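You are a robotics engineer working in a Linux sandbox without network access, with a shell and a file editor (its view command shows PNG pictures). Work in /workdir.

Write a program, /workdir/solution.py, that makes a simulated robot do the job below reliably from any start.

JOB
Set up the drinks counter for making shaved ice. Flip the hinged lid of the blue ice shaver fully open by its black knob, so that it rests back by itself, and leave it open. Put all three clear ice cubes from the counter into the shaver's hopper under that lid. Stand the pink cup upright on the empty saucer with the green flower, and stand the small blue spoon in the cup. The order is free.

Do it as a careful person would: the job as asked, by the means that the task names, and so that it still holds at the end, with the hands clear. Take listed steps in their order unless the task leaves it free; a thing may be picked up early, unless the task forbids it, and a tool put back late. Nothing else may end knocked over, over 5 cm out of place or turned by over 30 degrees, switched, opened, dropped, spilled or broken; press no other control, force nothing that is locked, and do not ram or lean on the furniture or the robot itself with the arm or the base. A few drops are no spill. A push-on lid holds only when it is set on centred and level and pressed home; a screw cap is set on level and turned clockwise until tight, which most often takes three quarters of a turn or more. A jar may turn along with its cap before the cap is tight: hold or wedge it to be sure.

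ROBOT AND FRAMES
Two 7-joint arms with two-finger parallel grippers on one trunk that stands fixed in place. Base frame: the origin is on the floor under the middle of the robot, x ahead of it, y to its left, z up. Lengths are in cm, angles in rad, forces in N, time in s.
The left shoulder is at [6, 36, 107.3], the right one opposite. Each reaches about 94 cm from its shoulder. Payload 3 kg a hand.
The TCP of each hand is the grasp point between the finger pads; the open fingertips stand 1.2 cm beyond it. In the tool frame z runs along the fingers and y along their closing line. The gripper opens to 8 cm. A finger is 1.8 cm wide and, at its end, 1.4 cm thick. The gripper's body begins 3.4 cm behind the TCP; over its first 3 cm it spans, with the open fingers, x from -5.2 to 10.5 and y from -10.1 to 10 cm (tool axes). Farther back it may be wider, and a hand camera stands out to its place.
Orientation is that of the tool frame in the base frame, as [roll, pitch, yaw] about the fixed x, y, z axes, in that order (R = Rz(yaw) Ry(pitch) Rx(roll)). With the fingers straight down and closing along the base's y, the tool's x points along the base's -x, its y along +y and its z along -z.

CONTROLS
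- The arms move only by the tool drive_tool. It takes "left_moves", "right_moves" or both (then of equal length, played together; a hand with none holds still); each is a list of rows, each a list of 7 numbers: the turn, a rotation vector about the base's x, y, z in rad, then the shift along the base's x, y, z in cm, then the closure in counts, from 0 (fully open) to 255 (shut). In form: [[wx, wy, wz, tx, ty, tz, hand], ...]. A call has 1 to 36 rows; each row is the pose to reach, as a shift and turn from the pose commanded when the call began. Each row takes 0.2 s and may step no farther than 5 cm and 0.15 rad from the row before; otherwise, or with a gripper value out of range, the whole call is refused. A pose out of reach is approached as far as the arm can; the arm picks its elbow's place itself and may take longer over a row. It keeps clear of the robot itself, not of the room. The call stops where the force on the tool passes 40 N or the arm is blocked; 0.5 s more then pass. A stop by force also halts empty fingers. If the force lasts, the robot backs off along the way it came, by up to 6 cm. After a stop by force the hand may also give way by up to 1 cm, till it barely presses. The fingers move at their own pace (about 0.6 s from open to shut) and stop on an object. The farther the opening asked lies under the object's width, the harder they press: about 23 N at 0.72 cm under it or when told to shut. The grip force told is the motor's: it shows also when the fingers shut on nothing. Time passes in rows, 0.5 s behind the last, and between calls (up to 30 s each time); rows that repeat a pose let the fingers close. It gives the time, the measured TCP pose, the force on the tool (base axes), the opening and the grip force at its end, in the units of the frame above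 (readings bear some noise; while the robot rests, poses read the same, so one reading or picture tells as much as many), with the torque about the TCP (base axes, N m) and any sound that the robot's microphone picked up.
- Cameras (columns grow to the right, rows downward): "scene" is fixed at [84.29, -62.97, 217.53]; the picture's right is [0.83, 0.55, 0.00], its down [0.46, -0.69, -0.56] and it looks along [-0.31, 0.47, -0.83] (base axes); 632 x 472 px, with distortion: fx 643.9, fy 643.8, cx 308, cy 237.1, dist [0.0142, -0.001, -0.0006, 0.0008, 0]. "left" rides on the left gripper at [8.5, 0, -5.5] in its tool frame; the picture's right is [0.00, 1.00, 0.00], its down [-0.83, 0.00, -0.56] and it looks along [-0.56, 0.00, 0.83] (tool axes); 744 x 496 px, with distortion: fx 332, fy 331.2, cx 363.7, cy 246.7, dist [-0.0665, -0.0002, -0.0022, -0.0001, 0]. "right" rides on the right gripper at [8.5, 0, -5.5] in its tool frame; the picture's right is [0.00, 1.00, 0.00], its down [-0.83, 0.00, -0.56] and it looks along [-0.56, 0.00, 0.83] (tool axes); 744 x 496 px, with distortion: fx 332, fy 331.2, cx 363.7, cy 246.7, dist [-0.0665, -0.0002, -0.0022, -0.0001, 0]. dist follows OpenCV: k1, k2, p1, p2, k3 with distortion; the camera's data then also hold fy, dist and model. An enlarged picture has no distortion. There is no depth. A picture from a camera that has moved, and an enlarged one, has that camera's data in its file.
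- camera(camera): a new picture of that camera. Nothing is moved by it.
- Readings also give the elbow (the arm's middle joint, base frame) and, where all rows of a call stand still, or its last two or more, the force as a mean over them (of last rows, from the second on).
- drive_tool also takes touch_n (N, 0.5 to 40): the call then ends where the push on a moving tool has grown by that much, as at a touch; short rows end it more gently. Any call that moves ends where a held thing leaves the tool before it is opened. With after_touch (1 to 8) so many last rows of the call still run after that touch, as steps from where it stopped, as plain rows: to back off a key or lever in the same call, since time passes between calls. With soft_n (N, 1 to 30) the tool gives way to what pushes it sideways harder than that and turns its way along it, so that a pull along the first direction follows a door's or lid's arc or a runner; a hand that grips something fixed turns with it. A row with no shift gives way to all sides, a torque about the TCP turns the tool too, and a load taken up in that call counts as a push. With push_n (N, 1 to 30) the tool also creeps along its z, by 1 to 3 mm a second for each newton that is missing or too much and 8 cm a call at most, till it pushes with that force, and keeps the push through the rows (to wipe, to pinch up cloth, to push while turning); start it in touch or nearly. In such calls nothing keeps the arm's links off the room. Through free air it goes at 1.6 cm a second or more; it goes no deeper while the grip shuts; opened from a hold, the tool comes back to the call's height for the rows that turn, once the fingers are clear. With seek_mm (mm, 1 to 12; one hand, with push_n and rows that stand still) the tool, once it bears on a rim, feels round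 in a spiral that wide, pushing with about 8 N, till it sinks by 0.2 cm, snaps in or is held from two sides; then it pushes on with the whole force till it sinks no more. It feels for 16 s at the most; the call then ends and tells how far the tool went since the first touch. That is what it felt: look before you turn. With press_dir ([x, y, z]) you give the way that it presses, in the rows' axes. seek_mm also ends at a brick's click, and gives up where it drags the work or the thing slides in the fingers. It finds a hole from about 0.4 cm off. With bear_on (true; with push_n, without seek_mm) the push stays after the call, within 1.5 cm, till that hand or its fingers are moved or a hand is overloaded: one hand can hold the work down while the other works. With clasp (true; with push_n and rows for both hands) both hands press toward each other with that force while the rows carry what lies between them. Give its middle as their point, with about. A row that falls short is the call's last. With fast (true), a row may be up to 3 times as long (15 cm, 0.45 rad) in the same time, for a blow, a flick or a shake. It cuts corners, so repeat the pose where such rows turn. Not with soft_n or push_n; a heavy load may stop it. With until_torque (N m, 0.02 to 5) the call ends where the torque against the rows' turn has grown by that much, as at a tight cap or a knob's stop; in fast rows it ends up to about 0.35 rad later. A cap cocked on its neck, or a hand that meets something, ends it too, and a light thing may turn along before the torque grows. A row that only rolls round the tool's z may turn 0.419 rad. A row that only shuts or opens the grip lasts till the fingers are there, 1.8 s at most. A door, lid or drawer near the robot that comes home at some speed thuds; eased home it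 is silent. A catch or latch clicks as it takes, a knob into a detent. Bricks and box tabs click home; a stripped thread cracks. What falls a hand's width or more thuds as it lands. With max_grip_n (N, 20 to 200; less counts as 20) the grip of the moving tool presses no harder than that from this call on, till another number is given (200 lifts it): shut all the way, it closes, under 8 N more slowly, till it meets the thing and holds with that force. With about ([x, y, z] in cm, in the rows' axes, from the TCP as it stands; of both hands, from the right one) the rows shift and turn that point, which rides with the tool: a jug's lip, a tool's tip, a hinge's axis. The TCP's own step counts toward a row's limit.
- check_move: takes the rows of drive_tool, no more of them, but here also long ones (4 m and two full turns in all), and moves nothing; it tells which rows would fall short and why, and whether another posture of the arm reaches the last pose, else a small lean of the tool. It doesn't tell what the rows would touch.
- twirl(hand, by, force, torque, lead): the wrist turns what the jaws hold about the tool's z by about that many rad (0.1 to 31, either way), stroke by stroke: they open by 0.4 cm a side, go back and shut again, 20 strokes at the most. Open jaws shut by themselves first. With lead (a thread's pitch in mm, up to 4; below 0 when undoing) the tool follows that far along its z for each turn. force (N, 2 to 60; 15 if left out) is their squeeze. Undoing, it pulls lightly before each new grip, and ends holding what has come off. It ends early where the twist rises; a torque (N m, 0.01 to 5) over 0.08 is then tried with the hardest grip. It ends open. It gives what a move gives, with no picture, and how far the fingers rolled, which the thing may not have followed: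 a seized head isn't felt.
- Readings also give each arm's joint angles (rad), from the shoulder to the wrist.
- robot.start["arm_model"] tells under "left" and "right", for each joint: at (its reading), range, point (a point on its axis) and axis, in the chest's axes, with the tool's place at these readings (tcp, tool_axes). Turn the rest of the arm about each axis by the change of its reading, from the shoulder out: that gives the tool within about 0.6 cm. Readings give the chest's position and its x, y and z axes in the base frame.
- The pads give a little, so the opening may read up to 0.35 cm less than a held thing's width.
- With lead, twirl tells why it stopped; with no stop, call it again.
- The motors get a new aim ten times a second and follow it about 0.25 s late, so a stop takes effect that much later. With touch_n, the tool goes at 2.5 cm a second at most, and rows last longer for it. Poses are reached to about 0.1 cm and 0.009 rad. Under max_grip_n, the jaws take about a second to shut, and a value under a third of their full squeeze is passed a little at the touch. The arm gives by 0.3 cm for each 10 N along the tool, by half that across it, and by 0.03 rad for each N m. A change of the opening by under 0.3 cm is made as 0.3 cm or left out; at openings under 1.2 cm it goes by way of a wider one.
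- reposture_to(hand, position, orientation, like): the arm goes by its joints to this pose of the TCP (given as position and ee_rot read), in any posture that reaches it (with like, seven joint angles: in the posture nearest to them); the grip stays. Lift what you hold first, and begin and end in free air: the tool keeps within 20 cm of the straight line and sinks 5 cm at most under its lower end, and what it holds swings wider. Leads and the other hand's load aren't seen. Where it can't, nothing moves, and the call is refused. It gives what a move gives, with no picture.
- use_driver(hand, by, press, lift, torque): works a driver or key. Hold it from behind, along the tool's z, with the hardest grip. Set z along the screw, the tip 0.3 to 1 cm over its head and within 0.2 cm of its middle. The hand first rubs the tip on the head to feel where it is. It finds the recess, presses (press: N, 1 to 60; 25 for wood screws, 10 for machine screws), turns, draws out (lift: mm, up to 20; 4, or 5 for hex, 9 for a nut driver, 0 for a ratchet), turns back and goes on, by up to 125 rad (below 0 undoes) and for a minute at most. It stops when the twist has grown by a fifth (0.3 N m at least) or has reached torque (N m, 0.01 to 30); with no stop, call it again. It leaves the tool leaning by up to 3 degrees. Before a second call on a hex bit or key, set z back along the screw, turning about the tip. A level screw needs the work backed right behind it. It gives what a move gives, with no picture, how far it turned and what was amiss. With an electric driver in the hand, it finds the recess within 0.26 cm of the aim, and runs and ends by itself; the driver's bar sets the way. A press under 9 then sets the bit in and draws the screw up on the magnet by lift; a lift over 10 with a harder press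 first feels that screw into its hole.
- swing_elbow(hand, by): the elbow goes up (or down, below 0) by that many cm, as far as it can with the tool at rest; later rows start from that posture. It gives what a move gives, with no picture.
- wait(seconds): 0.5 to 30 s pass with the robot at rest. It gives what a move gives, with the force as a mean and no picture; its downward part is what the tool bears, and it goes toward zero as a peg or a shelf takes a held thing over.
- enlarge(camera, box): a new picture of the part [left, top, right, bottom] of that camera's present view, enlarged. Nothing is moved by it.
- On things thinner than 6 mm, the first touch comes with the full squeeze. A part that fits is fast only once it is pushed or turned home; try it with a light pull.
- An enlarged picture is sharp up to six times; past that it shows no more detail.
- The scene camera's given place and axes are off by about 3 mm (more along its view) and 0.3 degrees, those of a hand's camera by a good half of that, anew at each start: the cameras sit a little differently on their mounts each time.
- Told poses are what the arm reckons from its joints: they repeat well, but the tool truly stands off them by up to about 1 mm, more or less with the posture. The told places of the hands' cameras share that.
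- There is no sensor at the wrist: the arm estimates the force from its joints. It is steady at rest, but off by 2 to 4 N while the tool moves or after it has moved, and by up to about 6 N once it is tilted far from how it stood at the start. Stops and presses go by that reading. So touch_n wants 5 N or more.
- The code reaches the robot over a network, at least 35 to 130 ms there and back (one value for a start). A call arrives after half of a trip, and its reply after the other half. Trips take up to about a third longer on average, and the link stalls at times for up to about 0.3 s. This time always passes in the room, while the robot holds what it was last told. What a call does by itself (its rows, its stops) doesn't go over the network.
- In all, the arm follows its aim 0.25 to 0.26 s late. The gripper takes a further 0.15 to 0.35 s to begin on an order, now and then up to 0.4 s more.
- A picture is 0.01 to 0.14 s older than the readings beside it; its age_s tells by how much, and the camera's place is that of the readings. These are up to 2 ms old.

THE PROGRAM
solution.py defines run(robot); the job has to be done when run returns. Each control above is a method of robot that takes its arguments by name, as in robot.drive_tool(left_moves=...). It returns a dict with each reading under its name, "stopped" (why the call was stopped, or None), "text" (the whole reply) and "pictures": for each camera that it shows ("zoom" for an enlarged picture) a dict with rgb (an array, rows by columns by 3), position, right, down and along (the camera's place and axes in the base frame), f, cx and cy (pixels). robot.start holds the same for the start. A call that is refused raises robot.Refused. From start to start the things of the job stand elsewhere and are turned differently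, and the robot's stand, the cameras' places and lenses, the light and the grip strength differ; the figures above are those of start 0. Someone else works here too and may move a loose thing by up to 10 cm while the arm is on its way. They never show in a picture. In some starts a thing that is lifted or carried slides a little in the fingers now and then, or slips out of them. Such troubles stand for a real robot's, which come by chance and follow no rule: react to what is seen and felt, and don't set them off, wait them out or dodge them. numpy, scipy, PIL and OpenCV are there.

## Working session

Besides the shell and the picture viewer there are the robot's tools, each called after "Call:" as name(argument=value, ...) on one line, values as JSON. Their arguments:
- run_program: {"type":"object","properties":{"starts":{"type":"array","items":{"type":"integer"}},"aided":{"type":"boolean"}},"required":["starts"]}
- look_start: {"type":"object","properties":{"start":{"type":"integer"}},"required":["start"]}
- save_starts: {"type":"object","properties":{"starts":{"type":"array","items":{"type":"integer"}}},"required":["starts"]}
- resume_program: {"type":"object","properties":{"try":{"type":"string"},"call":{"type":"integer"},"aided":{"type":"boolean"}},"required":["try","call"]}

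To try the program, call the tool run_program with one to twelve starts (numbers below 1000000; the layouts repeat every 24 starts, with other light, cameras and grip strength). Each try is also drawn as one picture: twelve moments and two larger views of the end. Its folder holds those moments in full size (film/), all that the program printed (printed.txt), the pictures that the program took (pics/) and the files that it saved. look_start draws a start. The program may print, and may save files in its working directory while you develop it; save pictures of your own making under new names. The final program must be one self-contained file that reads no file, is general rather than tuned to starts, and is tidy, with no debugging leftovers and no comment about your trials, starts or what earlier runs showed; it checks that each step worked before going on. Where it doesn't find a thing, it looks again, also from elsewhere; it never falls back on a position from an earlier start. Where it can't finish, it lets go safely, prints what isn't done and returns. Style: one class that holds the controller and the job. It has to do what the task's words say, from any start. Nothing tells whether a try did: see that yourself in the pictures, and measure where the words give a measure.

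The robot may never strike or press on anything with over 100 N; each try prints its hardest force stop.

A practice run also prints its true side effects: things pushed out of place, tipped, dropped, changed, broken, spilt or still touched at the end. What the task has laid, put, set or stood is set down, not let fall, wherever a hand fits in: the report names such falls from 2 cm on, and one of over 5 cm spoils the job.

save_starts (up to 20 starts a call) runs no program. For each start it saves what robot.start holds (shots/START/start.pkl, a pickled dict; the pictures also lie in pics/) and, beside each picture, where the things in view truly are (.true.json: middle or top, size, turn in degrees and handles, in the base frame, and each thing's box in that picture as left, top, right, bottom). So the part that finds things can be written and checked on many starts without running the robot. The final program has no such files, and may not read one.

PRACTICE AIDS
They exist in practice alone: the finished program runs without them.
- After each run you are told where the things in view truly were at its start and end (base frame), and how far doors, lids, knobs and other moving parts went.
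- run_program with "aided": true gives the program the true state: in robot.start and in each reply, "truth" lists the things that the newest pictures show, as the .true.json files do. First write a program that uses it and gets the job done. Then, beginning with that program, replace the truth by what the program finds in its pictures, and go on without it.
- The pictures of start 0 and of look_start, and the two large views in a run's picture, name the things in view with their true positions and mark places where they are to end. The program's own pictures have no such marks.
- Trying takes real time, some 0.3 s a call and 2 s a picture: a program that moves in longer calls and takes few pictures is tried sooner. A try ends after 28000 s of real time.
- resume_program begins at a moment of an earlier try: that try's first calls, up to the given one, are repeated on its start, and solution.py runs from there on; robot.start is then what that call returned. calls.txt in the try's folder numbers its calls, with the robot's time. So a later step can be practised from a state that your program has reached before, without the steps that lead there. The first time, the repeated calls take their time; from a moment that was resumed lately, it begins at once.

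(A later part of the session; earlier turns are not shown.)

```bash
cd /workdir && cat src/p3a_find.py
```

```text
    # ---------------------------------------------------------------- finding things in pictures

    def limbs(self, hand):
        """Solids that fit the arm closely, to tell what it hides from a camera."""
        balls, tool = self.forearm(hand, self.joints(hand))
        elbow, wrist, half = balls[:2].mean(0), balls[10], self.width(hand) / 2
        fingers = [box([-1.1, side * middle - thick, low], [1.1, side * middle + thick, high], *tool) for side in (-1, 1)
                   for middle, thick, low, high in ((half + 1.0, 1.1, -1.2, 1.3), (half + 1.9, 1.6, -3.5, -1.0))]
        return fingers + [rod(self.arms[hand]["points"][0], elbow, 6.5), rod(elbow, wrist, 6.5),
                          box([-5, -5, -27], [5, 5, -12], *tool), box([-2.7, -10.3, -13], [2.7, 10.3, -3.3], *tool),
                          box([3, -3.2, -9.5], [11.5, 3.2, -4.5], *tool)]

    def as_view(self, picture, camera):
        """A picture that was just taken, with its camera's place corrected and with what the robot hides in it."""
        view = {key: np.array(value) if isinstance(value, (list, tuple)) else value for key, value in picture.items()}
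        if camera in HANDS:
            view["position"] = view["position"] + self.pose(camera)[1] @ self.mount[camera]
        view["robot"] = depth_map(view, self.limbs("left") + self.limbs("right"))
        return view

    def check_mount(self, hand, view):
        """Measures, on the open fingers, how far the hand's camera sits off its told place."""
        tool, unhidden = self.pose(hand), dict(view, depth=np.full_like(view["robot"], 999))
        seen, merit = self.fit([unhidden], "fingers", tool, [0.2, 0.2, 0.2, 0, 0, 0], (0.2, 0.1, 0.05, 0.03), tool)
        if merit > 0.35:
            self.mount[hand] += (tool[0] - seen[0]) @ tool[1]

    def mind_cover(self, views, names=MACHINES, cup=None):
        """Marks in the pictures what is hidden by the robot, the named things and a cup in the given frame."""
        solids = self.solids(only=names) + ([rod([0, 0, 1], [0, 0, CUP_HEIGHT], CUP_RIM - 0.6, *cup)] if cup else [])
        for view in views:
            view["depth"] = np.minimum(view["robot"], depth_map(view, solids))

    def merit(self, views, name, frames, blur):
        edges, paint = edge_match(views, LOOKS[name], frames, blur), paint_match(views, LOOKS[name]["paint"], frames)
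        return (1 - LOOKS[name]["by_paint"]) * edges + LOOKS[name]["by_paint"] * paint

    def fit(self, views, name, frame, spread, blurs=(0.3, 0.15, 0.08), about=None, first_tries=90):
        """Improves a thing's frame by a narrowing random search. Gives the frame and its merit.

        The spread gives the doubt in the shifts along the axes of about, and in the turns round them that follow.
        """
        def moved(changes):
            turned = turn(changes[..., 3:], 1.0)
            return compose(about, compose((apply(turned, changes[..., :3]), turned), compose(inverse(about), frame)))

        about = about or (frame[0], np.eye(3))
        mean, spread, count = np.zeros(6), np.array(spread, float), first_tries
        for blur in np.repeat(blurs, 3):
            tries = mean + spread * np.r_[np.zeros((1, 6)), self.random.normal(size=(count, 6))]
            merits = self.merit(views, name, moved(tries), blur)
            best = tries[np.argsort(-merits)[:8]]
            mean, count = np.average(best, 0, 1 / np.arange(1, 9) ** 2), 90
            spread = 0.35 * spread + 0.65 * np.minimum(1.3 * best.std(0), spread)
        return moved(mean), merits.max()

    def ground(self, points, margin=0.0):
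        """How far the shaver's foot or the saucer would raise a thing at these places."""
        height = np.zeros(len(points))
        if self.shaver is not None:
            height[np.all(np.abs((points - self.shaver[0]) @ self.shaver[1])[:, :2] < np.add([10, 9], margin), 1)] = 1.4
        if self.saucer is not None:
            height[np.linalg.norm(points[:, :2] - self.saucer[:2], axis=1) < SAUCER_RADIUS - 2 + 3 * margin] = SAUCER_WELL
        return height

    def search(self, views, name, near=None, count=3, bare_counter=False):
        """Tries a thing all over the counter, or near a place. Gives the best frames with their merits."""
        looks = LOOKS[name]
        low, high = ((18, -45), (95, 55)) if near is None else (near[:2] - 16, near[:2] + 16)
        x, y = np.meshgrid(*[np.arange(a, b, looks["grid"]) for a, b in zip(low, high)])
        places = np.c_[x.ravel(), y.ravel(), np.full(x.size, COUNTER + looks["height"])]
        if self.front is not None:
            places = places[self.over_counter(places, 0.0)]
        if bare_counter:
            places = places[self.ground(places, 1.0) == 0]
        elif name in ("cube", "cup", "spoon"):
            places[:, 2] += self.ground(places)
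        if not len(places):
            return []
        paint, (anchor, *_) = next(iter(looks["paint"].items()))
        shown = paint_match(views, {paint: anchor[None] * UP}, (places, np.eye(3)))
        places = places[np.argsort(-shown)[:np.clip(np.sum(shown > 0.2), 1, 24000 // len(looks["yaws"]))]]
        axes = np.tile(turn(UP, looks["yaws"]), (len(places), 1, 1))
        positions = np.repeat(places, len(looks["yaws"]), 0) - axes @ (anchor * [1, 1, 0])
        merits = np.concatenate([self.merit(views, name, (positions[part], axes[part]), 0.5 * looks["grid"])
                                 for part in np.array_split(np.arange(len(axes)), len(axes) // 3000 + 1)])
        found = []
        while len(found) < count and merits.max() > -1:
            best = np.argmax(merits)
            found.append(self.refit(views, name, (positions[best], axes[best])))
            merits[np.linalg.norm(positions - positions[best], axis=1) < 2.5] = -1
        return sorted(found, key=lambda pair: -pair[1])

    def refit(self, views, name, frame):
        """Fits a thing that stands on its ground from a rough frame."""
        grid, yaws = LOOKS[name]["grid"], LOOKS[name]["yaws"]
        return self.fit(views, name, frame, [0.6 * grid, 0.6 * grid, 0, 0, 0, np.ptp(yaws[:2]) / 2], grid * np.array([0.4, 0.2, 0.1]))

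    def find(self, views, name, guesses=(), near=None):
        """The frame in which the pictures show a thing, or None. Guesses are favoured a little."""
        fitted = [self.refit(views, name, guess) for guess in guesses if guess is not None]
        found = [(frame, merit + 0.1) for frame, merit in fitted] + self.search(views, name, near)
        frame, merit = max(found, key=lambda pair: pair[1], default=(None, 0))
        return frame if merit > LOOKS[name]["sure"] else None

    def find_counter(self, views):
        """The counter's front edge and its right end are where the light top ends above the dark floor."""
        def edge(places, across, along, span):
            points = COUNTER * UP + places[:, None, None] * across + span[:, None] * along
            total = count = 0
            for view in views:
                light = np.log(cv2.GaussianBlur(view["rgb"][..., 1].astype(np.float32), (0, 0), 0.8) + 12)
                inner, outer = project(view, points + 1.3 * across), project(view, points + 0.3 * across)
                seen = unhidden(view, *inner) & unhidden(view, *outer)
                step = look_up(light, inner[0].reshape(-1, 2)) - look_up(light, outer[0].reshape(-1, 2))
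                total, count = total + np.sum(np.clip(step, -0.5, 0.5).reshape(seen.shape) * seen, 1), count + seen.sum(1)
            return places[np.argmax(total / np.maximum(count, len(span)))]

        x, y, _ = self.shaver[0]
        self.front = edge(np.arange(14, x - 12, 0.5), AHEAD, LEFT, y + np.arange(-10, 50))
        self.end = edge(y - np.arange(9, 45, 0.5), LEFT, AHEAD, self.front + np.arange(1, 45))

    def find_machines(self, views):
        """Finds the shaver, and the grater that stands in the arms' way."""
        self.mind_cover(views, [])
        self.shaver = self.find(views, "shaver") or self.shaver
        self.mind_cover(views, ["shaver", "lid"])
        self.grater = self.find(views, "grater") or self.grater

    def refit_shaver(self, views):
        self.mind_cover(views, ["grater"])
        frame, merit = self.fit(views, "shaver", self.shaver, [0.3, 0.3, 0, 0, 0, 0.7])
        frame = frame if merit > LOOKS["shaver"]["sure"] else self.find(views, "shaver", near=self.shaver[0])
        if frame is None:
            raise RuntimeError("the shaver was not seen")
        self.shaver = frame

    def find_lid(self, views):
        self.mind_cover(views, ["grater"])
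        angles = np.arange(-3, LID_OPEN + 8, 0.5)
        merits = self.merit(views, "lid", self.lid_frame(angles), 0.2)
        if merits.max() < LOOKS["lid"]["sure"]:
            raise RuntimeError("the lid was not seen")
        self.lid = np.clip(angles[np.argmax(merits)], 0, LID_OPEN)

    def find_cubes(self, views, near=None, bare_counter=True):
        """Frames and merits of what look like cubes, the likeliest first."""
        self.mind_cover(views, cup=self.cup)
        found = []
        for frame, merit in self.search(views, "cube", near, 6, bare_counter):
            merit -= 0.1 * sum(np.linalg.norm(frame[0] - place) < 1.5 for place in self.empty_places)
            if merit > LOOKS["cube"]["sure"] and all(np.linalg.norm(frame[0] - other[0]) > 2.3 for other, _ in found):
                found.append((frame, merit))
        return sorted(found, key=lambda pair: -pair[1])

    def find_cube_again(self, views, expected):
        """The cube in or near the expected frame that is none of the other known cubes, or None."""
        found = [(frame, merit) for frame, merit in self.find_cubes(views, expected[0])
                 if all(np.linalg.norm(frame[0] - other[0]) > 2.0 for other in self.cubes)]
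        frame, merit = self.fit(views, "cube up close", expected, [0.25, 0.25, 0, 0, 0, 7], (0.16, 0.1))
        frame, merit = max([(frame, merit + 0.18)] + found, key=lambda pair: pair[1])
        return frame if merit > LOOKS["cube"]["sure"] else None

    def find_cup(self, views, near=None):
        self.mind_cover(views)
        return self.find(views, "cup", near=near)

    def find_saucer(self, views, cup, near=None):
        """The middle of the saucer's foot, or None. The cup may stand on it and hide the flower."""
        self.mind_cover(views, cup=cup)
        guesses = [(np.r_[place[:2], COUNTER], np.eye(3)) for place in (self.saucer, cup and cup[0]) if place is not None]
        frame = self.find(views, "saucer", guesses, near)
        return frame and frame[0]

    def find_tableware(self, views, near=None):
        """Finds the cup and the saucer; the cup twice, since it stands higher if the saucer is under it."""
        cup = self.find_cup(views, near)
        self.saucer = self.find_saucer(views, cup, near)
        self.cup = cup and self.find_cup(views, cup[0])

    def find_lying_spoon(self, views, near=None):
        self.mind_cover(views, cup=self.cup)
        return self.find(views, "spoon", [self.spoon] if self.spoon and self.spoon_lies_flat() else [], near)

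    def find_leaning_spoon(self, views):
        """The frame of the spoon if it leans in the cup, else None."""
        self.mind_cover(views)
        bearing, slope = combinations(np.arange(0, 360, 4), [38, 43, 48])
        axes = turn(UP, bearing) @ turn(LEFT, slope)
        positions = self.cup[0] + 2.9 * heading(bearing) + 0.25 * UP - SPOON_HALF * axes[..., 0]
        best = np.argmax(self.merit(views, "spoon", (positions, axes), 0.3))
        frame, merit = self.fit(views, "spoon", (positions[best], axes[best]), [0.3, 0.3, 0.15, 2, 2, 4], (0.25, 0.12))
        return frame if merit > LOOKS["spoon"]["sure"] / 2 else None

    def find_load(self, views, hand):
        """Measures how the held thing sits in the fingers. Gives how far that is from what was assumed.

        Only a much better match counts as a sign that it has slid or pivoted since it was gripped.
        """
        load, assumed, tool = self.load[hand], self.held_frame(hand), self.pose(hand)
        name, as_gripped = load["name"], compose(tool, inverse(load["first_grasp"]))
        about = tool[0], as_gripped[1] if name == "spoon" else tool[1]
        self.mind_cover(views, ["shaver", "lid", "grater"])
        still = self.fit(views, name, as_gripped, [0.12, 0.08, 0.12, 1, 2, 1], (0.2, 0.1), about)
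        slid = self.fit(views, name, as_gripped, LOOKS[name]["play"], (0.5, 0.25, 0.1), about, first_tries=4000)
        if slid[1] > max(still[1] + 0.15, LOOKS[name]["sure"] + 0.1):
            frame = slid[0]
        else:
            frame = still[0] if still[1] > LOOKS[name]["sure"] else as_gripped
        load["grasp"] = compose(inverse(frame), tool)
        return np.linalg.norm(placed(load["shape"][:, :3], *frame) - placed(load["shape"][:, :3], *assumed), axis=1).max()
```

```bash
cd /workdir && cat src/p3_look.py src/aided.py
```

```text
    # ---------------------------------------------------------------- looking

    def shoot(self, camera, around=None, radius=None):
        """A list with one new view. With a point and a radius it is enlarged, or left out if the point is out of sight."""
        if around is None:
            return [self.as_view(self.robot.camera(camera=camera)["pictures"][camera], camera)]
        lens = dict(self.robot.start["pictures"][camera])
        lens["position"], axes = compose(self.pose(camera), (CAMERA_AT, CAMERA_AXES))
        lens["right"], lens["down"], lens["along"] = axes.T
        middle, depth = project(lens, around)
        size = np.array(lens["rgb"].shape[1::-1])
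        if depth < 5 or np.any(middle < 0) or np.any(middle > size):
            return []
        half = size / 2 * np.clip(lens["f"] * radius / depth / (size[1] / 2), 1 / 6, 0.95)
        middle = np.clip(middle, half, size - 1 - half)
        corners = [int(value) for value in np.r_[middle - half, middle + half]]
        return [self.as_view(self.robot.enlarge(camera=camera, box=corners)["pictures"]["zoom"], camera)]

    def shoot_with_both(self, hand, around, radius):
        """The view from this hand, and an enlarged one of a point from the other."""
        return self.shoot(hand) + self.shoot(self.other(hand), around, radius)

    def view_from(self, target, distance, bearings, elevations):
        """Brings a hand's camera to where it has a free sight of the target. Gives the hand."""
        bearing, elevation, top, spin = combinations(bearings, elevations, [-1, 1], [0, -45, 45])
        outward = apply(turn(UP, bearing) @ turn(LEFT, elevation), -AHEAD)
        picture_top = apply(turn(outward, spin), top[:, None] * apply(turn(UP, bearing) @ turn(LEFT, elevation), UP))
        position, axes = viewpoint(target + distance * outward, target, picture_top)
        sight = target + np.linspace(8, distance, 12)[:, None] * outward[:, None]
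        cost = np.abs(elevation - elevations[0]) / 20 + np.abs(bearing - bearings[0]) / 60 + np.abs(spin) / 90
        cost += 5 * np.maximum(2.5 - gaps(sight, 0.0, self.solids(without=["hopper", "cubes"])), 0)
        plan = self.choose(HANDS, (position[:, None], axes[:, None]), cost, hand_balls(OPEN), self.solids(), margin=2.5)
        return self.begin(plan)[0]

    def scan(self):
        """Views of the whole counter from above. Each scan but the first takes them from other places."""
        views = []
        for hand, ahead in (("right", 37), ("right", 58), ("left", 58), ("left", 37)):
            wanted = np.array([ahead, 17 * SIDE[hand], 141]) + self.random.uniform(-1, 1, 3) * [4, 8, 1] * min(self.scans, 1)
            back, up = combinations([0, 4, 8], [0, 4, 8])
            eyes = wanted - back[:, None] * AHEAD + up[:, None] * UP
            position, axes = viewpoint(eyes, np.r_[wanted[:2], COUNTER], AHEAD)
            self.begin(self.choose([hand], (position[:, None], axes[:, None]), (back + up) / 4, hand_balls(OPEN),
                                   self.solids(), margin=2.5))
            views += self.shoot(hand)
        self.scans += 1
        return views

    def first_survey(self):
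        """Finds the machines in the pictures that the robot starts with, before the arms go near them."""
        for hand in HANDS:
            self.check_mount(hand, self.as_view(self.robot.start["pictures"][hand], hand))
        self.find_machines([self.as_view(picture, camera) for camera, picture in self.robot.start["pictures"].items()])

    def survey(self):
        """Looks over the whole counter and finds everything anew."""
        views = self.scan()
        self.find_machines(views + self.shoot("scene"))
        if self.shaver is None:
            raise RuntimeError("the shaver was not found")
        self.find_counter(views)
        self.find_tableware(views)
        if not self.spoon_is_in_cup():
            self.spoon = self.find_lying_spoon(views)
        missing = max(CUBES - self.loaded, 0)
        found = self.find_cubes(views)
        if len(found) < missing:
            found = self.find_cubes(views, bare_counter=False)
        self.cubes = [frame for rank, (frame, merit) in enumerate(found) if rank < missing or merit > CLEARLY_A_CUBE]

    def inspect_shaver(self):
        top = self.shaver[0] + HINGE[2] * UP
        views = self.shoot_with_both(self.view_from(top, 30, [35, 15, 55, -35, -15], [40, 30, 55]), top, 16)
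        self.refit_shaver(views)
        self.find_lid(views)

    def inspect_cup(self):
        """Looks closely at the cup, the saucer under it and the spoon in it."""
        place = self.cup[0]
        views = self.shoot(self.view_from(place + 5 * UP, 24, [0, -40, 40, -80, 80], [70, 60, 50]))
        self.find_tableware(views, place)
        if self.spoon is None or not self.spoon_lies_flat():
            self.spoon = self.cup and self.find_leaning_spoon(views)

    def final_look(self):
        """Checks all parts of the job once more."""
        self.inspect_shaver()
        self.survey()
        if self.cup is not None:
            self.inspect_cup()

    def follow_shaver(self, hand, positions, axes):
        """Looks at the shaver from where the hand is, and gives a stroke that is fitted to what it shows."""
        planned_for = self.shaver
        self.refit_shaver(self.shoot_with_both(hand, planned_for[0] + HINGE[2] * UP, 16))
        if np.linalg.norm(self.shaver[0] - planned_for[0]) > 1:
            raise RuntimeError("the shaver is not where it was seen")
        return compose(self.shaver, compose(inverse(planned_for), (positions, axes)))

    def look_again(self, hand, name, frame):
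        """Finds the thing that the hand hovers over. Gives how far it is from the frame in which it was expected."""
        views = self.shoot(hand)
        if name == "cube":
            self.cubes = [cube for cube in self.cubes if cube is not frame]
            seen = self.find_cube_again(views, frame)
            self.cubes[:0] = [seen] if seen else []
        elif name == "spoon":
            seen = self.spoon = self.find_lying_spoon(views, frame[0])
        else:
            seen = self.find_cup(views, frame[0])
            self.cup = seen or self.cup
        if seen is None:
            self.empty_places.append(frame[0])
            raise RuntimeError("the %s is not where it was seen" % name)
        return np.linalg.norm(seen[0] - frame[0])

    def look_at_cup_and_saucer(self, hand):
        """Finds how the cup hangs in the fingers, and the saucer under it."""
        views = self.shoot_with_both(hand, self.saucer + 5 * UP, 14)
        self.find_load(views, hand)
        saucer = self.find_saucer(views, self.held_frame(hand), self.saucer)
        if saucer is None:
            raise RuntimeError("the saucer is not where it was seen")
        self.saucer = saucer

    def look_at_spoon_and_cup(self, hand):
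        """Finds how the spoon hangs in the fingers, and the cup under it. Gives how far either is off."""
        place = self.cup[0]
        views = self.shoot_with_both(hand, self.held_frame(hand)[0] - 4 * UP, 14)
        strayed = self.find_load(views, hand)
        self.cup = self.find_cup(views, place) or self.cup
        moved = np.linalg.norm(self.cup[0] - place)
        if moved > 1:
            self.find_tableware(views, place)
        if not self.cup_is_set():
            raise RuntimeError("the cup is no longer on the saucer")
        return max(strayed, moved)



import pickle, time, builtins, inspect
def print(*a):
    with open('log.txt','a') as f: builtins.print(*a,file=f)
    if str(a[0]).startswith(('NOT','Setb')): builtins.print(*a)
def f1(x,n=1): return str(np.round(np.array(x,float),n).tolist()).replace(' ','')
class Tap:
    def __init__(s,r): s.r=r; s.truth=r.start.get('truth',[]); s.T={}; s.take(r.start)
    def take(s,rep):
        s.truth=rep.get('truth',[]) or []
        for t in s.truth:
            if 'centre' not in t: continue
            if t['name']=='ice cube': s.T.setdefault('cubes',[]); s.T['cubes']=[k for k in s.T['cubes'] if np.linalg.norm(np.subtract(k['centre'],t['centre']))>1.5]+[t]
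            elif t['name']!='talavera saucer' or t['centre'][1]<40: s.T[t['name']]=t
        return rep
    def camera(s,**k): return s.take(s.r.camera(**k))
    def enlarge(s,**k): return s.take(s.r.enlarge(**k))
    def __getattr__(s,n): return getattr(s.r,n)
class Logged(ShavedIceSetup):
    """dev only: logs, never uses the truth"""
    n=0
    def as_view(self,picture,camera):
        v=super().as_view(picture,camera); names=[f.function for f in inspect.stack(0)[1:9]]
        tag=[x for x in names if x not in('shoot','shoot_with_both','<listcomp>','wrapped')][0]
        if tag!='first_survey':
            self.n+=1
            pickle.dump(dict(view={k:(x if k!='rgb' else cv2.imencode('.png',x)[1]) for k,x in picture.items()},truth=self.robot.truth,tag=tag,camera=camera,joints={h:self.joints(h) for h in HANDS},poses={h:self.pose(h) for h in HANDS},widths={h:self.width(h) for h in HANDS},load=dict(self.load),t=self.reading['t'],mount=self.mount,
                state={k:getattr(self,k) for k in('front','end','shaver','grater','saucer','cup','spoon','lid','cubes','loaded','empty_places')}),open('shot%03d_%s_%s.pkl'%(self.n,tag,camera),'wb'))
        return v
    def fit(self,views,name,*a,**k):
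        f,m=super().fit(views,name,*a,**k); self.merits=getattr(self,'merits',{}); self.merits.setdefault(name.split()[0],[]).append(m); return f,m
    def report(self,what,t0):
        T=self.robot.T; o='  %s t=%.0f cpu=%.1f'%(what,self.reading['t'],time.process_time()-t0); M=getattr(self,'merits',{}); self.merits={}
        def e(name,est,true):
            if name not in M: return ''
            return ' | %s %s m%s'%(name,'NONE' if est is None else f1(est) if true is None else 'e'+f1(np.array(est)-true),f1(sorted(M[name])[::-1][:2],2))
        g=lambda n,k='centre',d=0: np.array(T[n][k])-d if n in T else None
        o+=e('shaver',self.shaver and self.shaver[0],g('ice shaver lid','pivot',HINGE))+e('grater',self.grater and self.grater[0],g('ice shaver lid','pivot',HINGE-[4,38,0]))
        if what=='inspect_shaver': o+=' lid %.1f/%s'%(self.lid,T.get('ice shaver lid',{}).get('now'))
        H={l['name']:self.held_frame(h) for h,l in self.load.items() if l}; cup=H.get('cup',self.cup); spoon=H.get('spoon',self.spoon)
        o+=e('cup',cup and cup[0]+3.3*cup[1][:,2],g('sundae cup'))+e('saucer',self.saucer,g('talavera saucer',d=UP))+e('spoon',spoon and spoon[0],g('enamel spoon'))
        if 'cube' in M:
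            o+=' | cubes'
            for c in self.cubes: o+=' '+(f1(min((c[0]-k['centre'] for k in T['cubes']),key=np.linalg.norm)) if T.get('cubes') else f1(c[0]))
            o+=' m'+f1(sorted(M['cube'])[::-1][:7],2)
        if what=='survey': o+=' front %s end %s'%(self.front,self.end and round(self.end-self.shaver[0][1],1))
        print(o)
    def choose(self,*a,**k):
        t=time.process_time(); p=super().choose(*a,**k)
        if time.process_time()-t>6.0 or (p is None and inspect.stack(0)[1][3] not in('plan_spoon_grasp','plan_release','plan_cube_grasp','plan_stand')): print('   choose',inspect.stack(0)[1][3],a[0],len(a[2]),'%.1fs'%(time.process_time()-t),p and (p['hand'],round(float(p['cost']),2)))
        return p
    def plan_swing(self):
        p=super().plan_swing(); print('  swing to',p and round(p['last'])); return p
    def plan_release(self,*a):
        p=super().plan_release(*a); a[2]>4.2 and print('  release',a[0],p and p['fall']); return p
    def check_hold(self,hand):
        w=self.width(hand); l=self.load[hand]
        if not l: return
        if abs(w-l.get('w',9))>0.08: print('   width',l['name'],w,self.reading['t'])
        l['w']=w; super().check_hold(hand)
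    def let_go(self,hand,opening):
        print('   let go',self.load[hand]['name'],f1(self.held_frame(hand)[0]),round(opening,2),self.reading['t']); return super().let_go(hand,opening)
    def attempt(self,step):
        print('STEP',step.__name__,self.reading['t']); return super().attempt(step)
    def settle(self,hand,reply,position,axes):
        ok=super().settle(hand,reply,position,axes)
        extra=[l for l in reply['text'].split('\n') if l.startswith('heard')]
        if extra or not ok: print('   settle',reply['t'],hand,'touch' if 'as much as was asked' in str(reply['stopped']) else str(reply['stopped'])[:90],f1(position),f1(reply[hand+'_position']),f1(reply[hand+'_contact_force']),reply[hand+'_grip_width'],extra)
        return ok
def _wrap(name):
    def wrapped(self,*a,**k):
        t=time.process_time()
        try: return getattr(ShavedIceSetup,name)(self,*a,**k)
        finally: self.report(name,t)
    wrapped.__name__=name; setattr(Logged,name,wrapped)
for _n in('first_survey','survey','inspect_shaver','inspect_cup','follow_shaver','look_again','look_at_cup_and_saucer','look_at_spoon_and_cup'): _wrap(_n)
def run(robot):
    Logged(Tap(robot)).run()
```

```bash
cd /workdir && cat src/p4_job.py
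```

```text
    # ---------------------------------------------------------------- taking and setting down

    def take(self, name, plan_grasp, widths, shape, feel_counter=False):
        """Goes to a thing, looks where it is now, grips it and lifts it. Gives the hand that holds it.

        plan_grasp gives a plan with the thing's frame, the grasp in it, the opening and where the fingers close.
        """
        plan = plan_grasp()
        for _ in range(5):
            hand, _, _ = self.begin(plan, plan and plan["opening"])
            moved = self.look_again(hand, name, plan["frame"])
            seen_from, plan = self.aim[hand][0], plan_grasp()
            if plan and plan["hand"] == hand and moved < 2 and np.linalg.norm(plan["positions"][0] - seen_from) < 6:
                break
        else:
            raise RuntimeError("the %s does not stay where it was seen" % name)
        hand, positions, axes = self.begin(plan, plan["opening"])
        grasp = plan["closes"]
        if feel_counter:
            self.move(hand, positions[1:grasp], axes[1:grasp], 1.5, touch_n=8)
            self.glide(hand, positions[grasp] - 0.5 * UP, axes[grasp], 0.2, touch_n=5)
            touched = self.pose(hand)[0][2] - positions[grasp][2]
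            if touched > 0.3:
                raise RuntimeError("the fingers landed on something above the counter")
            self.move(hand, positions[grasp] + (touched + 0.06) * UP, axes[grasp])
        else:
            self.move(hand, positions[1:grasp + 1], axes[1:grasp + 1], 1.5, touch_n=8)
        if not widths[0] < self.grip(hand, 0.0) < widths[1]:
            self.empty_places += [plan["frame"][0]] if self.width(hand) < 0.1 else []
            self.grip(hand, plan["opening"])
            self.glide(hand, positions[grasp::-1], axes[grasp::-1], 1.5)
            raise RuntimeError("the fingers did not close on the %s" % name)
        self.load[hand] = {"name": name, "shape": shape, "widths": widths, "grasp": plan["grasp"], "first_grasp": plan["grasp"]}
        if name == "cube":
            self.cubes = [cube for cube in self.cubes if cube is not plan["frame"]]
        else:
            setattr(self, name, None)
        self.carry(hand, positions[grasp + 1:plan["lifted"] + 1], axes[grasp + 1:plan["lifted"] + 1], 1.5)
        return hand

    def held_frame(self, hand):
        """Where the held thing is; a grasp is the tool's pose in the thing's frame."""
        return compose(self.pose(hand), inverse(self.load[hand]["grasp"]))

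    def check_hold(self, hand):
        load = self.load[hand]
        if load and not load["widths"][0] < self.width(hand) < load["widths"][1]:
            self.load[hand] = None
            raise RuntimeError("the %s slipped out of the fingers" % load["name"])

    def carry(self, hand, positions, axes, pace, **options):
        try:
            self.move(hand, positions, axes, pace, **options)
        finally:
            self.check_hold(hand)

    def begin_loaded(self, hand, plan):
        try:
            return self.begin(plan)
        finally:
            self.check_hold(hand)

    def let_go(self, hand, opening):
        """Opens the fingers and gives the frame in which the thing was left."""
        frame = self.held_frame(hand)
        self.grip(hand, opening)
        self.load[hand] = None
        return frame

    def carry_keys(self, frame, grasp, spot, swing, bend, height):
        """Key poses of the tool that lift a thing, carry it round a bend and stand it level on a spot."""
        final = turn(UP, swing) @ levelled(frame[1])
        start, end = (np.where(UP > 0, COUNTER + height[:, None], p) for p in (frame[0], spot))
        start[:, 2] = np.maximum(start[:, 2], frame[0][2])
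        middle = (start + end) / 2 - bend[:, None] * AHEAD
        middle[:, 0], middle[:, 2] = np.maximum(middle[:, 0], self.front + 5), start[:, 2]
        halfway = turn(UP, swing / 2) @ levelled(frame[1])
        keys = [frame, (start, frame[1]), (middle, halfway), (end, final), (spot, final)]
        return [compose(key, grasp) for key in keys]

    def bring_over(self, hand, spots, spot_cost, without=()):
        """Carries the held thing until it hangs level over one of the spots. Gives the pose that sets it down.

        The thing stays low and level on the way, unless the arm has to change its posture to get there.
        """
        load, frame = self.load[hand], self.held_frame(hand)
        lowest = -np.min(load["shape"][:, 2] - load["shape"][:, 3])
        heights = np.array([3.2, 5.0, 9.0, 15.0]) + lowest
        which, swing, bend, height = combinations(range(len(spots)), np.arange(-180, 180, 10), [0, 8, 16], heights)
        which = which.astype(int)
        keys = self.carry_keys(frame, load["grasp"], spots[which], swing, bend, height)
        cost = spot_cost[which] + 0.004 * np.abs(swing) + 0.04 * bend + 0.2 * np.abs(height - heights[1])
        if load["name"] == "spoon":
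            cost += 4 * np.maximum(0.7 - (turn(UP, swing) @ frame[1])[:, 0, 0], 0)
        clearance = {"balls": self.tool_balls(hand, 3.0), "solids": self.solids(without), "floor": COUNTER - 0.5}
        plan = self.choose([hand], stroke(keys, [2, 10, 10, 3]), cost, from_here=True, **clearance)
        if plan:
            corners = [2, 12, 22] if np.linalg.norm(plan["positions"][22] - plan["positions"][2]) < 3 else slice(2, 23)
            self.carry(hand, plan["positions"][corners], plan["axes"][corners], 3.6)
        else:
            usable = (bend == 0) & (height > heights[0])
            positions, axes = stroke(keys[3:], [3])
            plan = self.choose([hand], (positions[usable], axes[usable]), cost[usable], **clearance)
            self.begin_loaded(hand, plan)
        return plan["positions"][-1], plan["axes"][-1]

    def set_down(self, hand, position, axes, opening):
        """Lowers the held thing until it is felt to stand, lets go and draws back. Gives its frame."""
        self.carry(hand, position + 1.5 * UP, axes, 1.5, touch_n=8)
        self.glide(hand, position - 0.6 * UP, axes, 0.3, touch_n=5)
        self.check_hold(hand)
        frame = self.let_go(hand, opening)
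        self.glide(hand, self.aim[hand][0] - 5.5 * unit(axes[:, 2] - 0.5 * UP), axes, 1.5)
        return frame

    def put_aside(self, hand, near):
        """Stands the held thing on a free part of the counter, as near to the given place as may be.

        A spoon is laid with its bowl away from the robot, where its handle is easiest to take.
        """
        load = self.load[hand]
        x, y = combinations(self.front + np.arange(9, 36, 3), np.arange(self.end + 9, 40, 3))
        spots = np.c_[x, y, np.full(len(x), COUNTER - np.min(load["shape"][:, 2] - load["shape"][:, 3]))]
        size = np.linalg.norm(load["shape"][:, :2], axis=1).max()
        room = gaps(spots[:, None], size, self.solids(), cap=9.0)
        cost = np.where(room > 2, 0.1 * np.linalg.norm(spots[:, :2] - near[:2], axis=1) - 0.3 * room, np.inf)
        best = np.argsort(cost)[:6]
        position, axes = self.bring_over(hand, spots[best], cost[best])
        at, turned = self.set_down(hand, position, axes, self.width(hand) + 2)
        frame = np.r_[at[:2], spots[0, 2]], levelled(turned)
        if load["name"] == "cube":
            self.cubes.append(frame)
        else:
            setattr(self, load["name"], frame)

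    # ---------------------------------------------------------------- the lid

    def lid_is_open(self):
        return self.lid >= LID_OPEN - 3.5

    def open_lid(self):
        self.inspect_shaver()
        if self.lid < LID_STAYS - 8:
            self.swing_lid()
            self.inspect_shaver()
        if LID_STAYS - 8 <= self.lid and not self.lid_is_open():
            self.press_lid_back()
            self.inspect_shaver()
        if not self.lid_is_open():
            raise RuntimeError("the lid stands at only %.0f degrees" % self.lid)

    def plan_swing(self):
        """A stroke that pinches the knob and swings the lid back as far as the arm can follow.

        The round knob pivots between the fingers, so the hand need not turn as far as the lid.
        """
        count, draw = 12000, self.random.uniform
        last = np.minimum(draw(LID_STAYS, LID_OPEN + 14, count), LID_OPEN + 3)
        bearing, flip = draw(-30, 100, count), 180.0 * self.random.integers(2, size=count)
        first_lean, last_lean = draw(0, 55, count), draw(55, 115, count)
        share = np.linspace(0, 1, 15)
        angles = self.lid + (last[:, None] - self.lid) * share
        lean = first_lean[:, None] + (last_lean - first_lean)[:, None] * share
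        in_lid = turn(UP, bearing)[:, None] @ turn(LEFT, -lean) @ turn(UP, flip)[:, None] @ FINGERS_DOWN
        positions, axes = compose(self.lid_frame(angles), (KNOB + 0.15 * UP - 0.3 * in_lid[..., 2], in_lid))
        way_in = stroke([(positions[:, 0] - 5 * axes[:, 0, :, 2], axes[:, 0]), (positions[:, 0], axes[:, 0])], [3])
        away = (positions[:, -1] - draw(3, 9, (count, 1)) * axes[:, -1, :, 2]
                + draw(0, 3, (count, 1)) * self.lid_frame(last)[1][..., 2])
        nod = turn(axes[:, -1, :, 1], draw(-25, 25, count))
        way_out = stroke([(positions[:, -1], axes[:, -1]), (away, nod @ axes[:, -1])], [4])
        path = tuple(np.concatenate([a[:, :-1], b, c[:, 1:]], 1) for a, b, c in zip(way_in, (positions, axes), way_out))
        lid = np.pad(angles, ((0, 0), (3, 4)), "edge")
        cost = 0.12 * (LID_OPEN + 3 - last) + 1.0 * (last < LID_OPEN + 3) + 0.004 * np.abs(bearing) + 0.3 * (flip > 0)
        balls = hand_balls(KNOB_WIDTH + 1.5)
        ends = gaps(placed(placed(balls[:, :3], *compose(inverse(self.lid_frame(last)), (away, path[1][:, -1]))),
                           *self.shaver), balls[:, 3], [self.lid_plate(0.0)])
        keep = ends > 1.2
        balls[:, 3] += 0.25
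        plan = self.choose(HANDS, (path[0][keep], path[1][keep]), cost[keep], balls, self.solids(without=["lid"]),
                           margin=0.2, lid=lid[keep])
        return plan and dict(plan, last=last[keep][plan["index"]])

    def swing_lid(self):
        plan = self.plan_swing()
        hand, positions, axes = self.begin(plan, KNOB_WIDTH + 1.8)
        positions, axes = self.follow_shaver(hand, positions, axes)
        self.move(hand, positions[1:4], axes[1:4], 1.7, touch_n=8)
        if self.grip(hand, KNOB_WIDTH - 0.4) < KNOB_WIDTH - 0.25:
            raise RuntimeError("the fingers did not close on the knob")
        self.move(hand, positions[4:16], axes[4:16], 1.5)
        self.glide(hand, positions[16:18], axes[16:18], 1.0, touch_n=8)
        self.lid = min(plan["last"], LID_OPEN)
        self.grip(hand, KNOB_WIDTH + 1.5)
        self.move(hand, positions[18:], axes[18:], 1.5)

    def plan_press(self):
        """A stroke that lays the shut fingertips against the lid and eases it back onto its stop."""
        radius, across, pitch, bearing, roll = combinations([7.5, 9.0], [-2, 0, 2], [35, 50, 65, 80], [-35, -15, 0, 15, 35],
                                                            [-90, -45, 0, 45, 90, 180])
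        axes = self.shaver[1] @ turn(UP, bearing) @ turn(LEFT, -pitch) @ turn(UP, roll) @ FINGERS_DOWN
        angles = np.linspace(self.lid - 22, LID_OPEN + 3, 8)
        origins, frames = self.lid_frame(angles)
        normals = frames[:, :, 2]
        balls = hand_balls(0.0)
        foremost = np.einsum("nij,pj,mi->nmp", axes, balls[balls[:, 2] > 1, :3], normals).max(-1)
        touch = np.c_[HINGE[0] - radius, across, np.full(len(radius), 26.05)]
        positions = origins + apply(frames, touch[:, None]) - (foremost[..., None] + 0.001) * normals
        path = positions, np.repeat(axes[:, None], len(angles), 1)
        cost = 0.01 * np.abs(pitch - 65) + 0.1 * np.abs(across) + 0.003 * np.abs(roll)
        return self.choose(HANDS, path, cost, balls, self.solids(without=["lid"]),
                           lid=np.tile(np.maximum(angles, self.lid), (len(cost), 1)))

    def press_lid_back(self):
        hand, positions, axes = self.begin(self.plan_press(), 0.0)
        self.glide(hand, positions[1:], axes[1:], 0.8, touch_n=6)
        self.lid = LID_OPEN
        self.move(hand, positions[0], axes[0], 2.0)

    # ---------------------------------------------------------------- the ice

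    def ice_is_loaded(self):
        return self.loaded >= CUBES and not self.cubes

    def load_ice(self):
        """Puts one more cube into the hopper. A hand that cannot reach deep into it passes the cube to the other."""
        if self.lid < LID_OPEN - 10:
            raise RuntimeError("the lid is not open")
        if not self.cubes:
            raise RuntimeError("an ice cube was not found")
        level = np.array([0.0, 0.0, 0.55]), turn(LEFT, -15.0) @ FINGERS_DOWN
        trial = {hand: self.plan_release(hand, level, 4.0) for hand in HANDS}
        good = [hand for hand in HANDS if trial[hand] and trial[hand]["fall"] < 2]
        good = good or [hand for hand in HANDS if trial[hand]]
        hand = self.take("cube", lambda: self.plan_cube_grasp(good) or self.plan_cube_grasp(HANDS), (2.2, 3.2),
                         as_balls(cube_corners()))
        for _ in range(3):
            plan = self.plan_release(hand, self.load[hand]["grasp"], 4.5)
            if hand not in good and (plan is None or plan["fall"] > 2.3):
                return self.put_aside(hand, self.shaver[0] - 22 * AHEAD + 8 * LEFT)
            positions, axes = self.follow_shaver(*self.begin_loaded(hand, plan))
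            self.carry(hand, positions[1], axes[1], 1.5, touch_n=8)
            self.glide(hand, positions[-1], axes[-1], 1.0, touch_n=6)
            self.check_hold(hand)
            self.hopper_spots.append(self.held_frame(hand)[0])
            height = placed(cube_corners(), *self.held_frame(hand))[:, 2].min() - COUNTER - HOPPER_FLOOR
            if height < max(3.4, plan["fall"] + 0.4):
                self.release_cube(hand)
                return self.move(hand, positions[0], axes[0], 1.5)
            self.carry(hand, positions[0], axes[0], 1.5)
        raise RuntimeError("the cube did not get down into the hopper")

    def release_cube(self, hand):
        """Opens the fingers as far as the hopper allows, then feels just above whether the cube has left them."""
        at, axes = self.aim[hand]
        openings = np.arange(self.width(hand) + 0.6, 4.6, 0.15)
        balls = np.array([hand_balls(opening) for opening in openings])
        room = gaps(placed(balls[..., :3], at, axes), balls[..., 3], self.solids())
        opening = np.max(openings, initial=openings[0], where=room > 0.15)
        self.let_go(hand, opening)
        self.loaded += 1
        for more in (0.7, 1.3, 1.9):
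            self.move(hand, at + 2.6 * UP, axes, 1.0)
            if self.grip(hand, 1.5) < 2.0:
                return
            self.glide(hand, at, axes, 1.0, touch_n=6)
            self.grip(hand, opening + more)
        raise RuntimeError("the cube stays between the fingers")

    def plan_cube_grasp(self, hands):
        """The best grasp on any cube that lies about: across two faces, leaning as need be.

        In tight places the fingers open less, or the hand stands aside and the fingers draw the cube in.
        """
        for opening, shifts in ((5.0, [0]), (4.1, [0]), (OPEN, [-1.9, 1.9])):
            face, twist, pitch, roll, steep, shift = combinations([0, 90, 180, 270], [0, -14, 14], np.arange(-50, 51, 10),
                                                                  [0, -12, 12], [0, 1], shifts)
            square = turn(UP, face) @ turn(LEFT, pitch) @ FINGERS_DOWN
            in_cube = turn(UP, face + twist) @ turn(AHEAD, roll) @ turn(LEFT, pitch) @ FINGERS_DOWN
            cost = (pitch / 40) ** 2 + np.abs(twist) / 10 + np.abs(roll) / 7 + 0.2 * steep
            back = 0.55 + 0.0035 * np.abs(pitch)[:, None]
            plans = []
            for cube in self.cubes:
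                at, axes = compose(cube, (shift[:, None] * in_cube[..., 1] - back * in_cube[..., 2], in_cube))
                above = at + 7.5 * unit(steep[:, None] * 1.5 * UP - axes[..., 2])
                others = [box(-CUBE_HALF, CUBE_HALF, *c) for c in self.cubes if c is not cube]
                plan = self.choose(hands, stroke([(above, axes), (at, axes)], [4]), cost, hand_balls(opening),
                                   self.solids(without=["cubes"]) + others, floor=COUNTER + 0.15)
                if plan:
                    i = plan["index"]
                    there_and_back = {key: np.r_[plan[key], plan[key][-2::-1]] for key in ("positions", "axes")}
                    plans.append(dict(plan, frame=cube, grasp=(-back[i] * square[i, :, 2], square[i]), opening=opening,
                                      closes=4, lifted=8, **there_and_back))
                    if plan["cost"] < 2.5 and cube is self.cubes[0]:
                        break
            if plans:
                best = min(plans, key=lambda plan: plan["cost"])
                self.cubes.sort(key=lambda cube: cube is not best["frame"])
                return best
        return None

    def plan_release(self, hand, grasp, most_fall):
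        """A stroke that lowers a held cube as deep into the hopper as the hand will go, filling it from the back."""
        count, draw = 1500, self.random.uniform
        bearing, flip = draw(-55, 55, count), 180.0 * (draw(0, 1, count) < 0.3)
        lean = turn(AHEAD, draw(-5, 5, count)) @ turn(LEFT, -draw(-8, 38, count))
        axes = self.shaver[1] @ turn(UP, bearing) @ lean @ turn(UP, flip) @ FINGERS_DOWN
        cube_at, cube_axes = inverse(grasp)
        corners = placed(cube_corners(), cube_at, cube_axes)
        balls = np.r_[hand_balls(2 * CUBE_HALF[0] + 0.6), as_balls(corners, -0.1)]
        spot = draw(-3.1, 3.1, (count, 1)) * heading(bearing) + draw(-0.8, 0.8, (count, 1)) * heading(bearing + 90)
        lowest = self.shaver[0] + spot @ self.shaver[1].T - apply(axes, cube_at)
        lowest[:, 2] = COUNTER + HOPPER_FLOOR - placed(corners, np.zeros(3), axes)[..., 2].min(1)
        falls = np.arange(most_fall, 0.4, -0.25)
        points = placed(balls[:, :3], lowest[:, None] + falls[:, None] * UP, axes[:, None])
        clear = np.logical_and.accumulate(gaps(points, balls[:, 3], self.solids(), cap=1.0) > 0.37, axis=1)
        fall = falls[np.maximum(clear.sum(1) - 1, 0)]
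        low = lowest + fall[:, None] * UP
        middle = low + apply(axes, cube_at)
        crowd = sum(np.maximum(3.2 - np.linalg.norm(middle[:, :2] - other[:2], axis=1), 0) for other in self.hopper_spots)
        tipped = 1 - np.abs((axes @ cube_axes)[:, 2]).max(1)
        depth = {0: -0.6, 1: 0.3}.get(self.loaded, 0) * spot[:, 0]
        cost = 0.3 * fall + 4 * np.maximum(fall - 1.8, 0) + 1.5 * crowd + 3 * tipped + depth
        keep = np.flatnonzero(clear[:, 0])
        if not len(keep):
            return None
        path = stroke([(lowest[keep] + 8.5 * UP, axes[keep]), (low[keep], axes[keep])], [6])
        plan = self.choose([hand], path, cost[keep], balls, self.solids())
        return plan and dict(plan, fall=fall[keep[plan["index"]]])

    # ---------------------------------------------------------------- the cup

    def cup_is_set(self):
        return (self.cup is not None and self.saucer is not None and self.cup[1][2, 2] > 0.98
                and np.linalg.norm(self.cup[0][:2] - self.saucer[:2]) < 1.5)

    def plan_cup_grasp(self):
        """A pinch of the cup's wall from which the cup can be carried to the saucer."""
        slope = np.degrees(np.arctan2(CUP_RIM - CUP_FOOT, CUP_HEIGHT))
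        bearing, flip, pitch, swing, bend, height = combinations(np.arange(0, 360, 20), [0, 180], [0, -25, 25],
                                                                 np.arange(-120, 121, 30), [0, 8, 16], [3.2, 6])
        wall = turn(UP, bearing) @ turn(AHEAD, -slope)
        grasp = (apply(wall, -1.6 * UP) + apply(turn(UP, bearing), np.array([0, CUP_RIM - 0.15, CUP_HEIGHT])),
                 wall @ turn(LEFT, pitch) @ turn(UP, flip) @ FINGERS_DOWN)
        keys = self.carry_keys(self.cup, grasp, self.saucer + SAUCER_WELL * UP, swing, bend, height)
        at, axes = keys[0]
        path = stroke([(at + 7 * compose(self.cup, (at, wall))[1][..., 2], axes)] + keys, [3, 2, 10, 10, 3])
        cost = np.abs(pitch) / 25 + 0.004 * np.abs(swing) + 0.04 * bend
        rim = np.r_[circle(CUP_RIM, CUP_HEIGHT, 12), circle(CUP_FOOT, 0, 8)]
        solids = self.solids(without=["cup", "saucer"])
        carried = placed(rim, *compose(path, inverse((grasp[0][:, None], grasp[1][:, None]))))[:, 5:]
        cost = np.where(gaps(carried, 0.0, solids, cap=1.0).min(1) > 0.5, cost, cost + 50)
        plan = self.choose(HANDS, path, cost, hand_balls(3.0), solids)
        return plan and dict(plan, frame=self.cup, grasp=(grasp[0][plan["index"]], grasp[1][plan["index"]]),
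                             opening=3.0, closes=3, lifted=5)

    def set_cup(self):
        if self.cup is None or self.saucer is None:
            raise RuntimeError("the %s was not found" % ("saucer" if self.cup else "cup"))
        shape = as_balls(np.r_[circle(CUP_RIM, CUP_HEIGHT, 16), circle(4.1, 3.3, 12), circle(CUP_FOOT, 0, 12)])
        hand = self.take("cup", self.plan_cup_grasp, (0.1, 1.2), shape)
        if self.spoon and not self.spoon_lies_flat():
            self.spoon = None
        for _ in range(4):
            aimed_at = self.saucer
            position, axes = self.bring_over(hand, (aimed_at + SAUCER_WELL * UP)[None], np.zeros(1), without=["saucer"])
            self.look_at_cup_and_saucer(hand)
            if np.linalg.norm(self.saucer - aimed_at) < 1 and self.held_frame(hand)[1][2, 2] > 0.95:
                break
        else:
            raise RuntimeError("the saucer does not stay where it was seen")
        upright = self.saucer + SAUCER_WELL * UP, levelled(self.held_frame(hand)[1])
        position, axes = compose(upright, self.load[hand]["grasp"])
        self.carry(hand, np.r_[position[:2], self.aim[hand][0][2]], axes, 1.0)
        self.cup = self.set_down(hand, position, axes, 3.0)
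        self.inspect_cup()
        if not self.cup_is_set():
            raise RuntimeError("the cup does not stand in the middle of the saucer")

    # ---------------------------------------------------------------- the spoon

    def spoon_lies_flat(self):
        return abs(self.spoon[1][2, 0]) < 0.5

    def spoon_is_in_cup(self):
        return (self.spoon is not None and self.cup is not None and not self.spoon_lies_flat()
                and np.linalg.norm(self.spoon[0][:2] - self.cup[0][:2]) < CUP_RIM)

    def plan_stand(self, hand, grasp):
        """A stroke that lowers the held spoon, bowl first, to just above where it will lean in the cup."""
        bearing, slope, roll, rise = combinations(np.arange(0, 360, 15), [45, 53], [0, -20, 20], [1, 0])
        axes = turn(UP, bearing) @ turn(LEFT, slope) @ turn(AHEAD, roll)
        outward = (2.2 - 0.11 * (slope - 45))[:, None] * heading(bearing)
        frames = [(self.cup[0] + (CUP_FLOOR + lift) * UP + share * outward - SPOON_HALF * axes[..., 0], axes)
                  for share, lift in ((0.45, 8.5), (0.8, 2), (1, 0.3))]
        keys = [compose(frame, grasp) for frame in frames]
        at, turned = keys[-1]
        path = stroke(keys + [(at + 6 * unit(rise[:, None] * UP - turned[..., 2]), turned)], [3, 2, 3])
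        room = gaps(placed(SPOON_BALLS[:, :3], *stroke(frames, [3, 2])), SPOON_BALLS[:, 3], self.solids(["cup", "saucer"]))
        cost = (slope - 45) / 8 + np.abs(roll) / 25 + 0.1 * rise + 50 * (room.min(1) < 0.5)
        plan = self.choose([hand], path, cost, hand_balls(2.6), self.solids(without=["spoon"]))
        return plan if plan and plan["cost"] < 50 else None

    def plan_spoon_grasp(self):
        """A pinch of the spoon's handle, if possible one with which it can then be stood in the cup."""
        along, lean, flip = combinations([-3.5, -4.8], [0, 12, 25, 38, -15, -30, -45], [0, 180])
        in_spoon = turn(LEFT, -lean) @ turn(UP, flip) @ FINGERS_DOWN
        tips = placed(np.array([[-0.9, 0, 1.2], [0.9, 0, 1.2]]), np.zeros(3), in_spoon)
        grasp = np.c_[along - tips[..., 0].mean(1), np.zeros(len(tips)), -0.2 - tips[..., 2].min(1)], in_spoon
        at, axes = compose(self.spoon, grasp)
        path = stroke([(at + 8 * unit(UP - axes[..., 2]), axes), (at + 1.2 * UP, axes), (at, axes), (at + 4 * UP, axes)],
                      [3, 1, 2])
        plans = []
        for hand, i in itertools.product(HANDS, range(len(lean))):
            cost = np.array([abs(lean[i] - 8) / 25 + 0.3 * (along[0] - along[i])])
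            plan = self.choose([hand], (path[0][i:i + 1], path[1][i:i + 1]), cost, hand_balls(2.8),
                               self.solids(without=["spoon"]), floor=COUNTER - 0.3)
            if plan:
                plans.append(dict(plan, frame=self.spoon, grasp=(grasp[0][i], grasp[1][i]), opening=2.8, closes=4, lifted=6))
        plans.sort(key=lambda plan: plan["cost"])
        stands = ((plan, self.plan_stand(plan["hand"], plan["grasp"])) for plan in plans)
        fitting = list(itertools.islice(((plan["cost"] + stand["cost"], plan) for plan, stand in stands if stand), 5))
        return min(fitting, key=lambda pair: pair[0])[1] if fitting else next(iter(plans), None)

    def stand_spoon(self):
        if not self.cup_is_set():
            raise RuntimeError("the cup is not on the saucer")
        if self.spoon is None:
            self.inspect_cup()
            if self.spoon_is_in_cup():
                return
            raise RuntimeError("the spoon was not found")
        hand = self.take("spoon", self.plan_spoon_grasp, (0.3, 1.4), SPOON_BALLS, feel_counter=True)
        for tolerance in (0.7, 0.7, 1.0, 1.5, 1.5):
            plan = self.plan_stand(hand, self.load[hand]["grasp"])
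            if plan is None:
                return self.put_aside(hand, np.array([self.front + 15, 0.0]))
            _, positions, axes = self.begin_loaded(hand, plan)
            if self.look_at_spoon_and_cup(hand) > tolerance:
                continue
            self.glide(hand, positions[1:6], axes[1:6], 1.2, touch_n=6)
            self.check_hold(hand)
            tip = placed(SPOON_HALF * AHEAD[None], *self.held_frame(hand))[0]
            if tip[2] < self.cup[0][2] + 2.5:
                break
            self.carry(hand, positions[0], axes[0], 1.5)
        else:
            raise RuntimeError("the spoon did not get down into the cup")
        self.spoon = self.let_go(hand, 2.6)
        self.move(hand, positions[6:], axes[6:], 1.5)
        self.inspect_cup()
        if not self.spoon_is_in_cup():
            raise RuntimeError("the spoon does not stand in the cup")

    # ---------------------------------------------------------------- the job

    def parts(self):
        """The parts of the job: what each is called, whether it holds now, and the step that works on it."""
        return [("the lid is fully open", self.lid_is_open(), self.open_lid),
                ("all ice cubes are in the hopper", self.ice_is_loaded(), self.load_ice),
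                ("the cup stands on the saucer", self.cup_is_set(), self.set_cup),
                ("the spoon stands in the cup", self.spoon_is_in_cup(), self.stand_spoon)]

    def attempt(self, step):
        """Runs a step; after a setback, frees the hands. Tells whether the step went through."""
        try:
            step()
            return True
        except (RuntimeError, self.robot.Refused) as setback:
            print("Setback: %s." % setback)
        for hand in HANDS:
            try:
                self.free(hand)
            except (RuntimeError, self.robot.Refused) as setback:
                print("Setback while freeing the %s hand: %s." % (hand, setback))
        return False

    def free(self, hand):
        """Sets down what the hand holds and takes it out into the open."""
        with contextlib.suppress(RuntimeError):
            self.check_hold(hand)
        if self.load[hand] is None and self.reading[hand + "_grip_force"] > 3:
            self.grip(hand, min(OPEN, self.width(hand) + 1.5))
        self.back_off(hand)
        if self.load[hand] is not None:
            self.put_aside(hand, self.held_frame(hand)[0])

    def clear_hands(self):
        for hand in HANDS:
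            self.free(hand)
            self.park(hand)

    def work(self):
        """Works on the open parts in turn, looking round anew after each setback, until all hold or are given up."""
        setbacks, checked = [0] * len(self.parts()), False
        for _ in range(40):
            open_parts = [(setbacks[i] // 2, i, step) for i, (_, done, step) in enumerate(self.parts())
                          if not done and setbacks[i] < 8]
            if open_parts:
                _, i, step = min(open_parts)
                checked = False
                if not self.attempt(step):
                    setbacks[i] += 1
                    self.attempt(self.survey)
            elif checked:
                return
            else:
                checked = self.attempt(self.final_look) or self.attempt(self.survey)

    def run(self):
        self.first_survey()
        if any(self.attempt(self.survey) for _ in range(4)):
            self.work()
        self.attempt(self.clear_hands)
        for name, done, _ in self.parts():
            print(("Done: %s." if done else "NOT DONE: %s.") % name)


def run(robot):
    ShavedIceSetup(robot).run()
```

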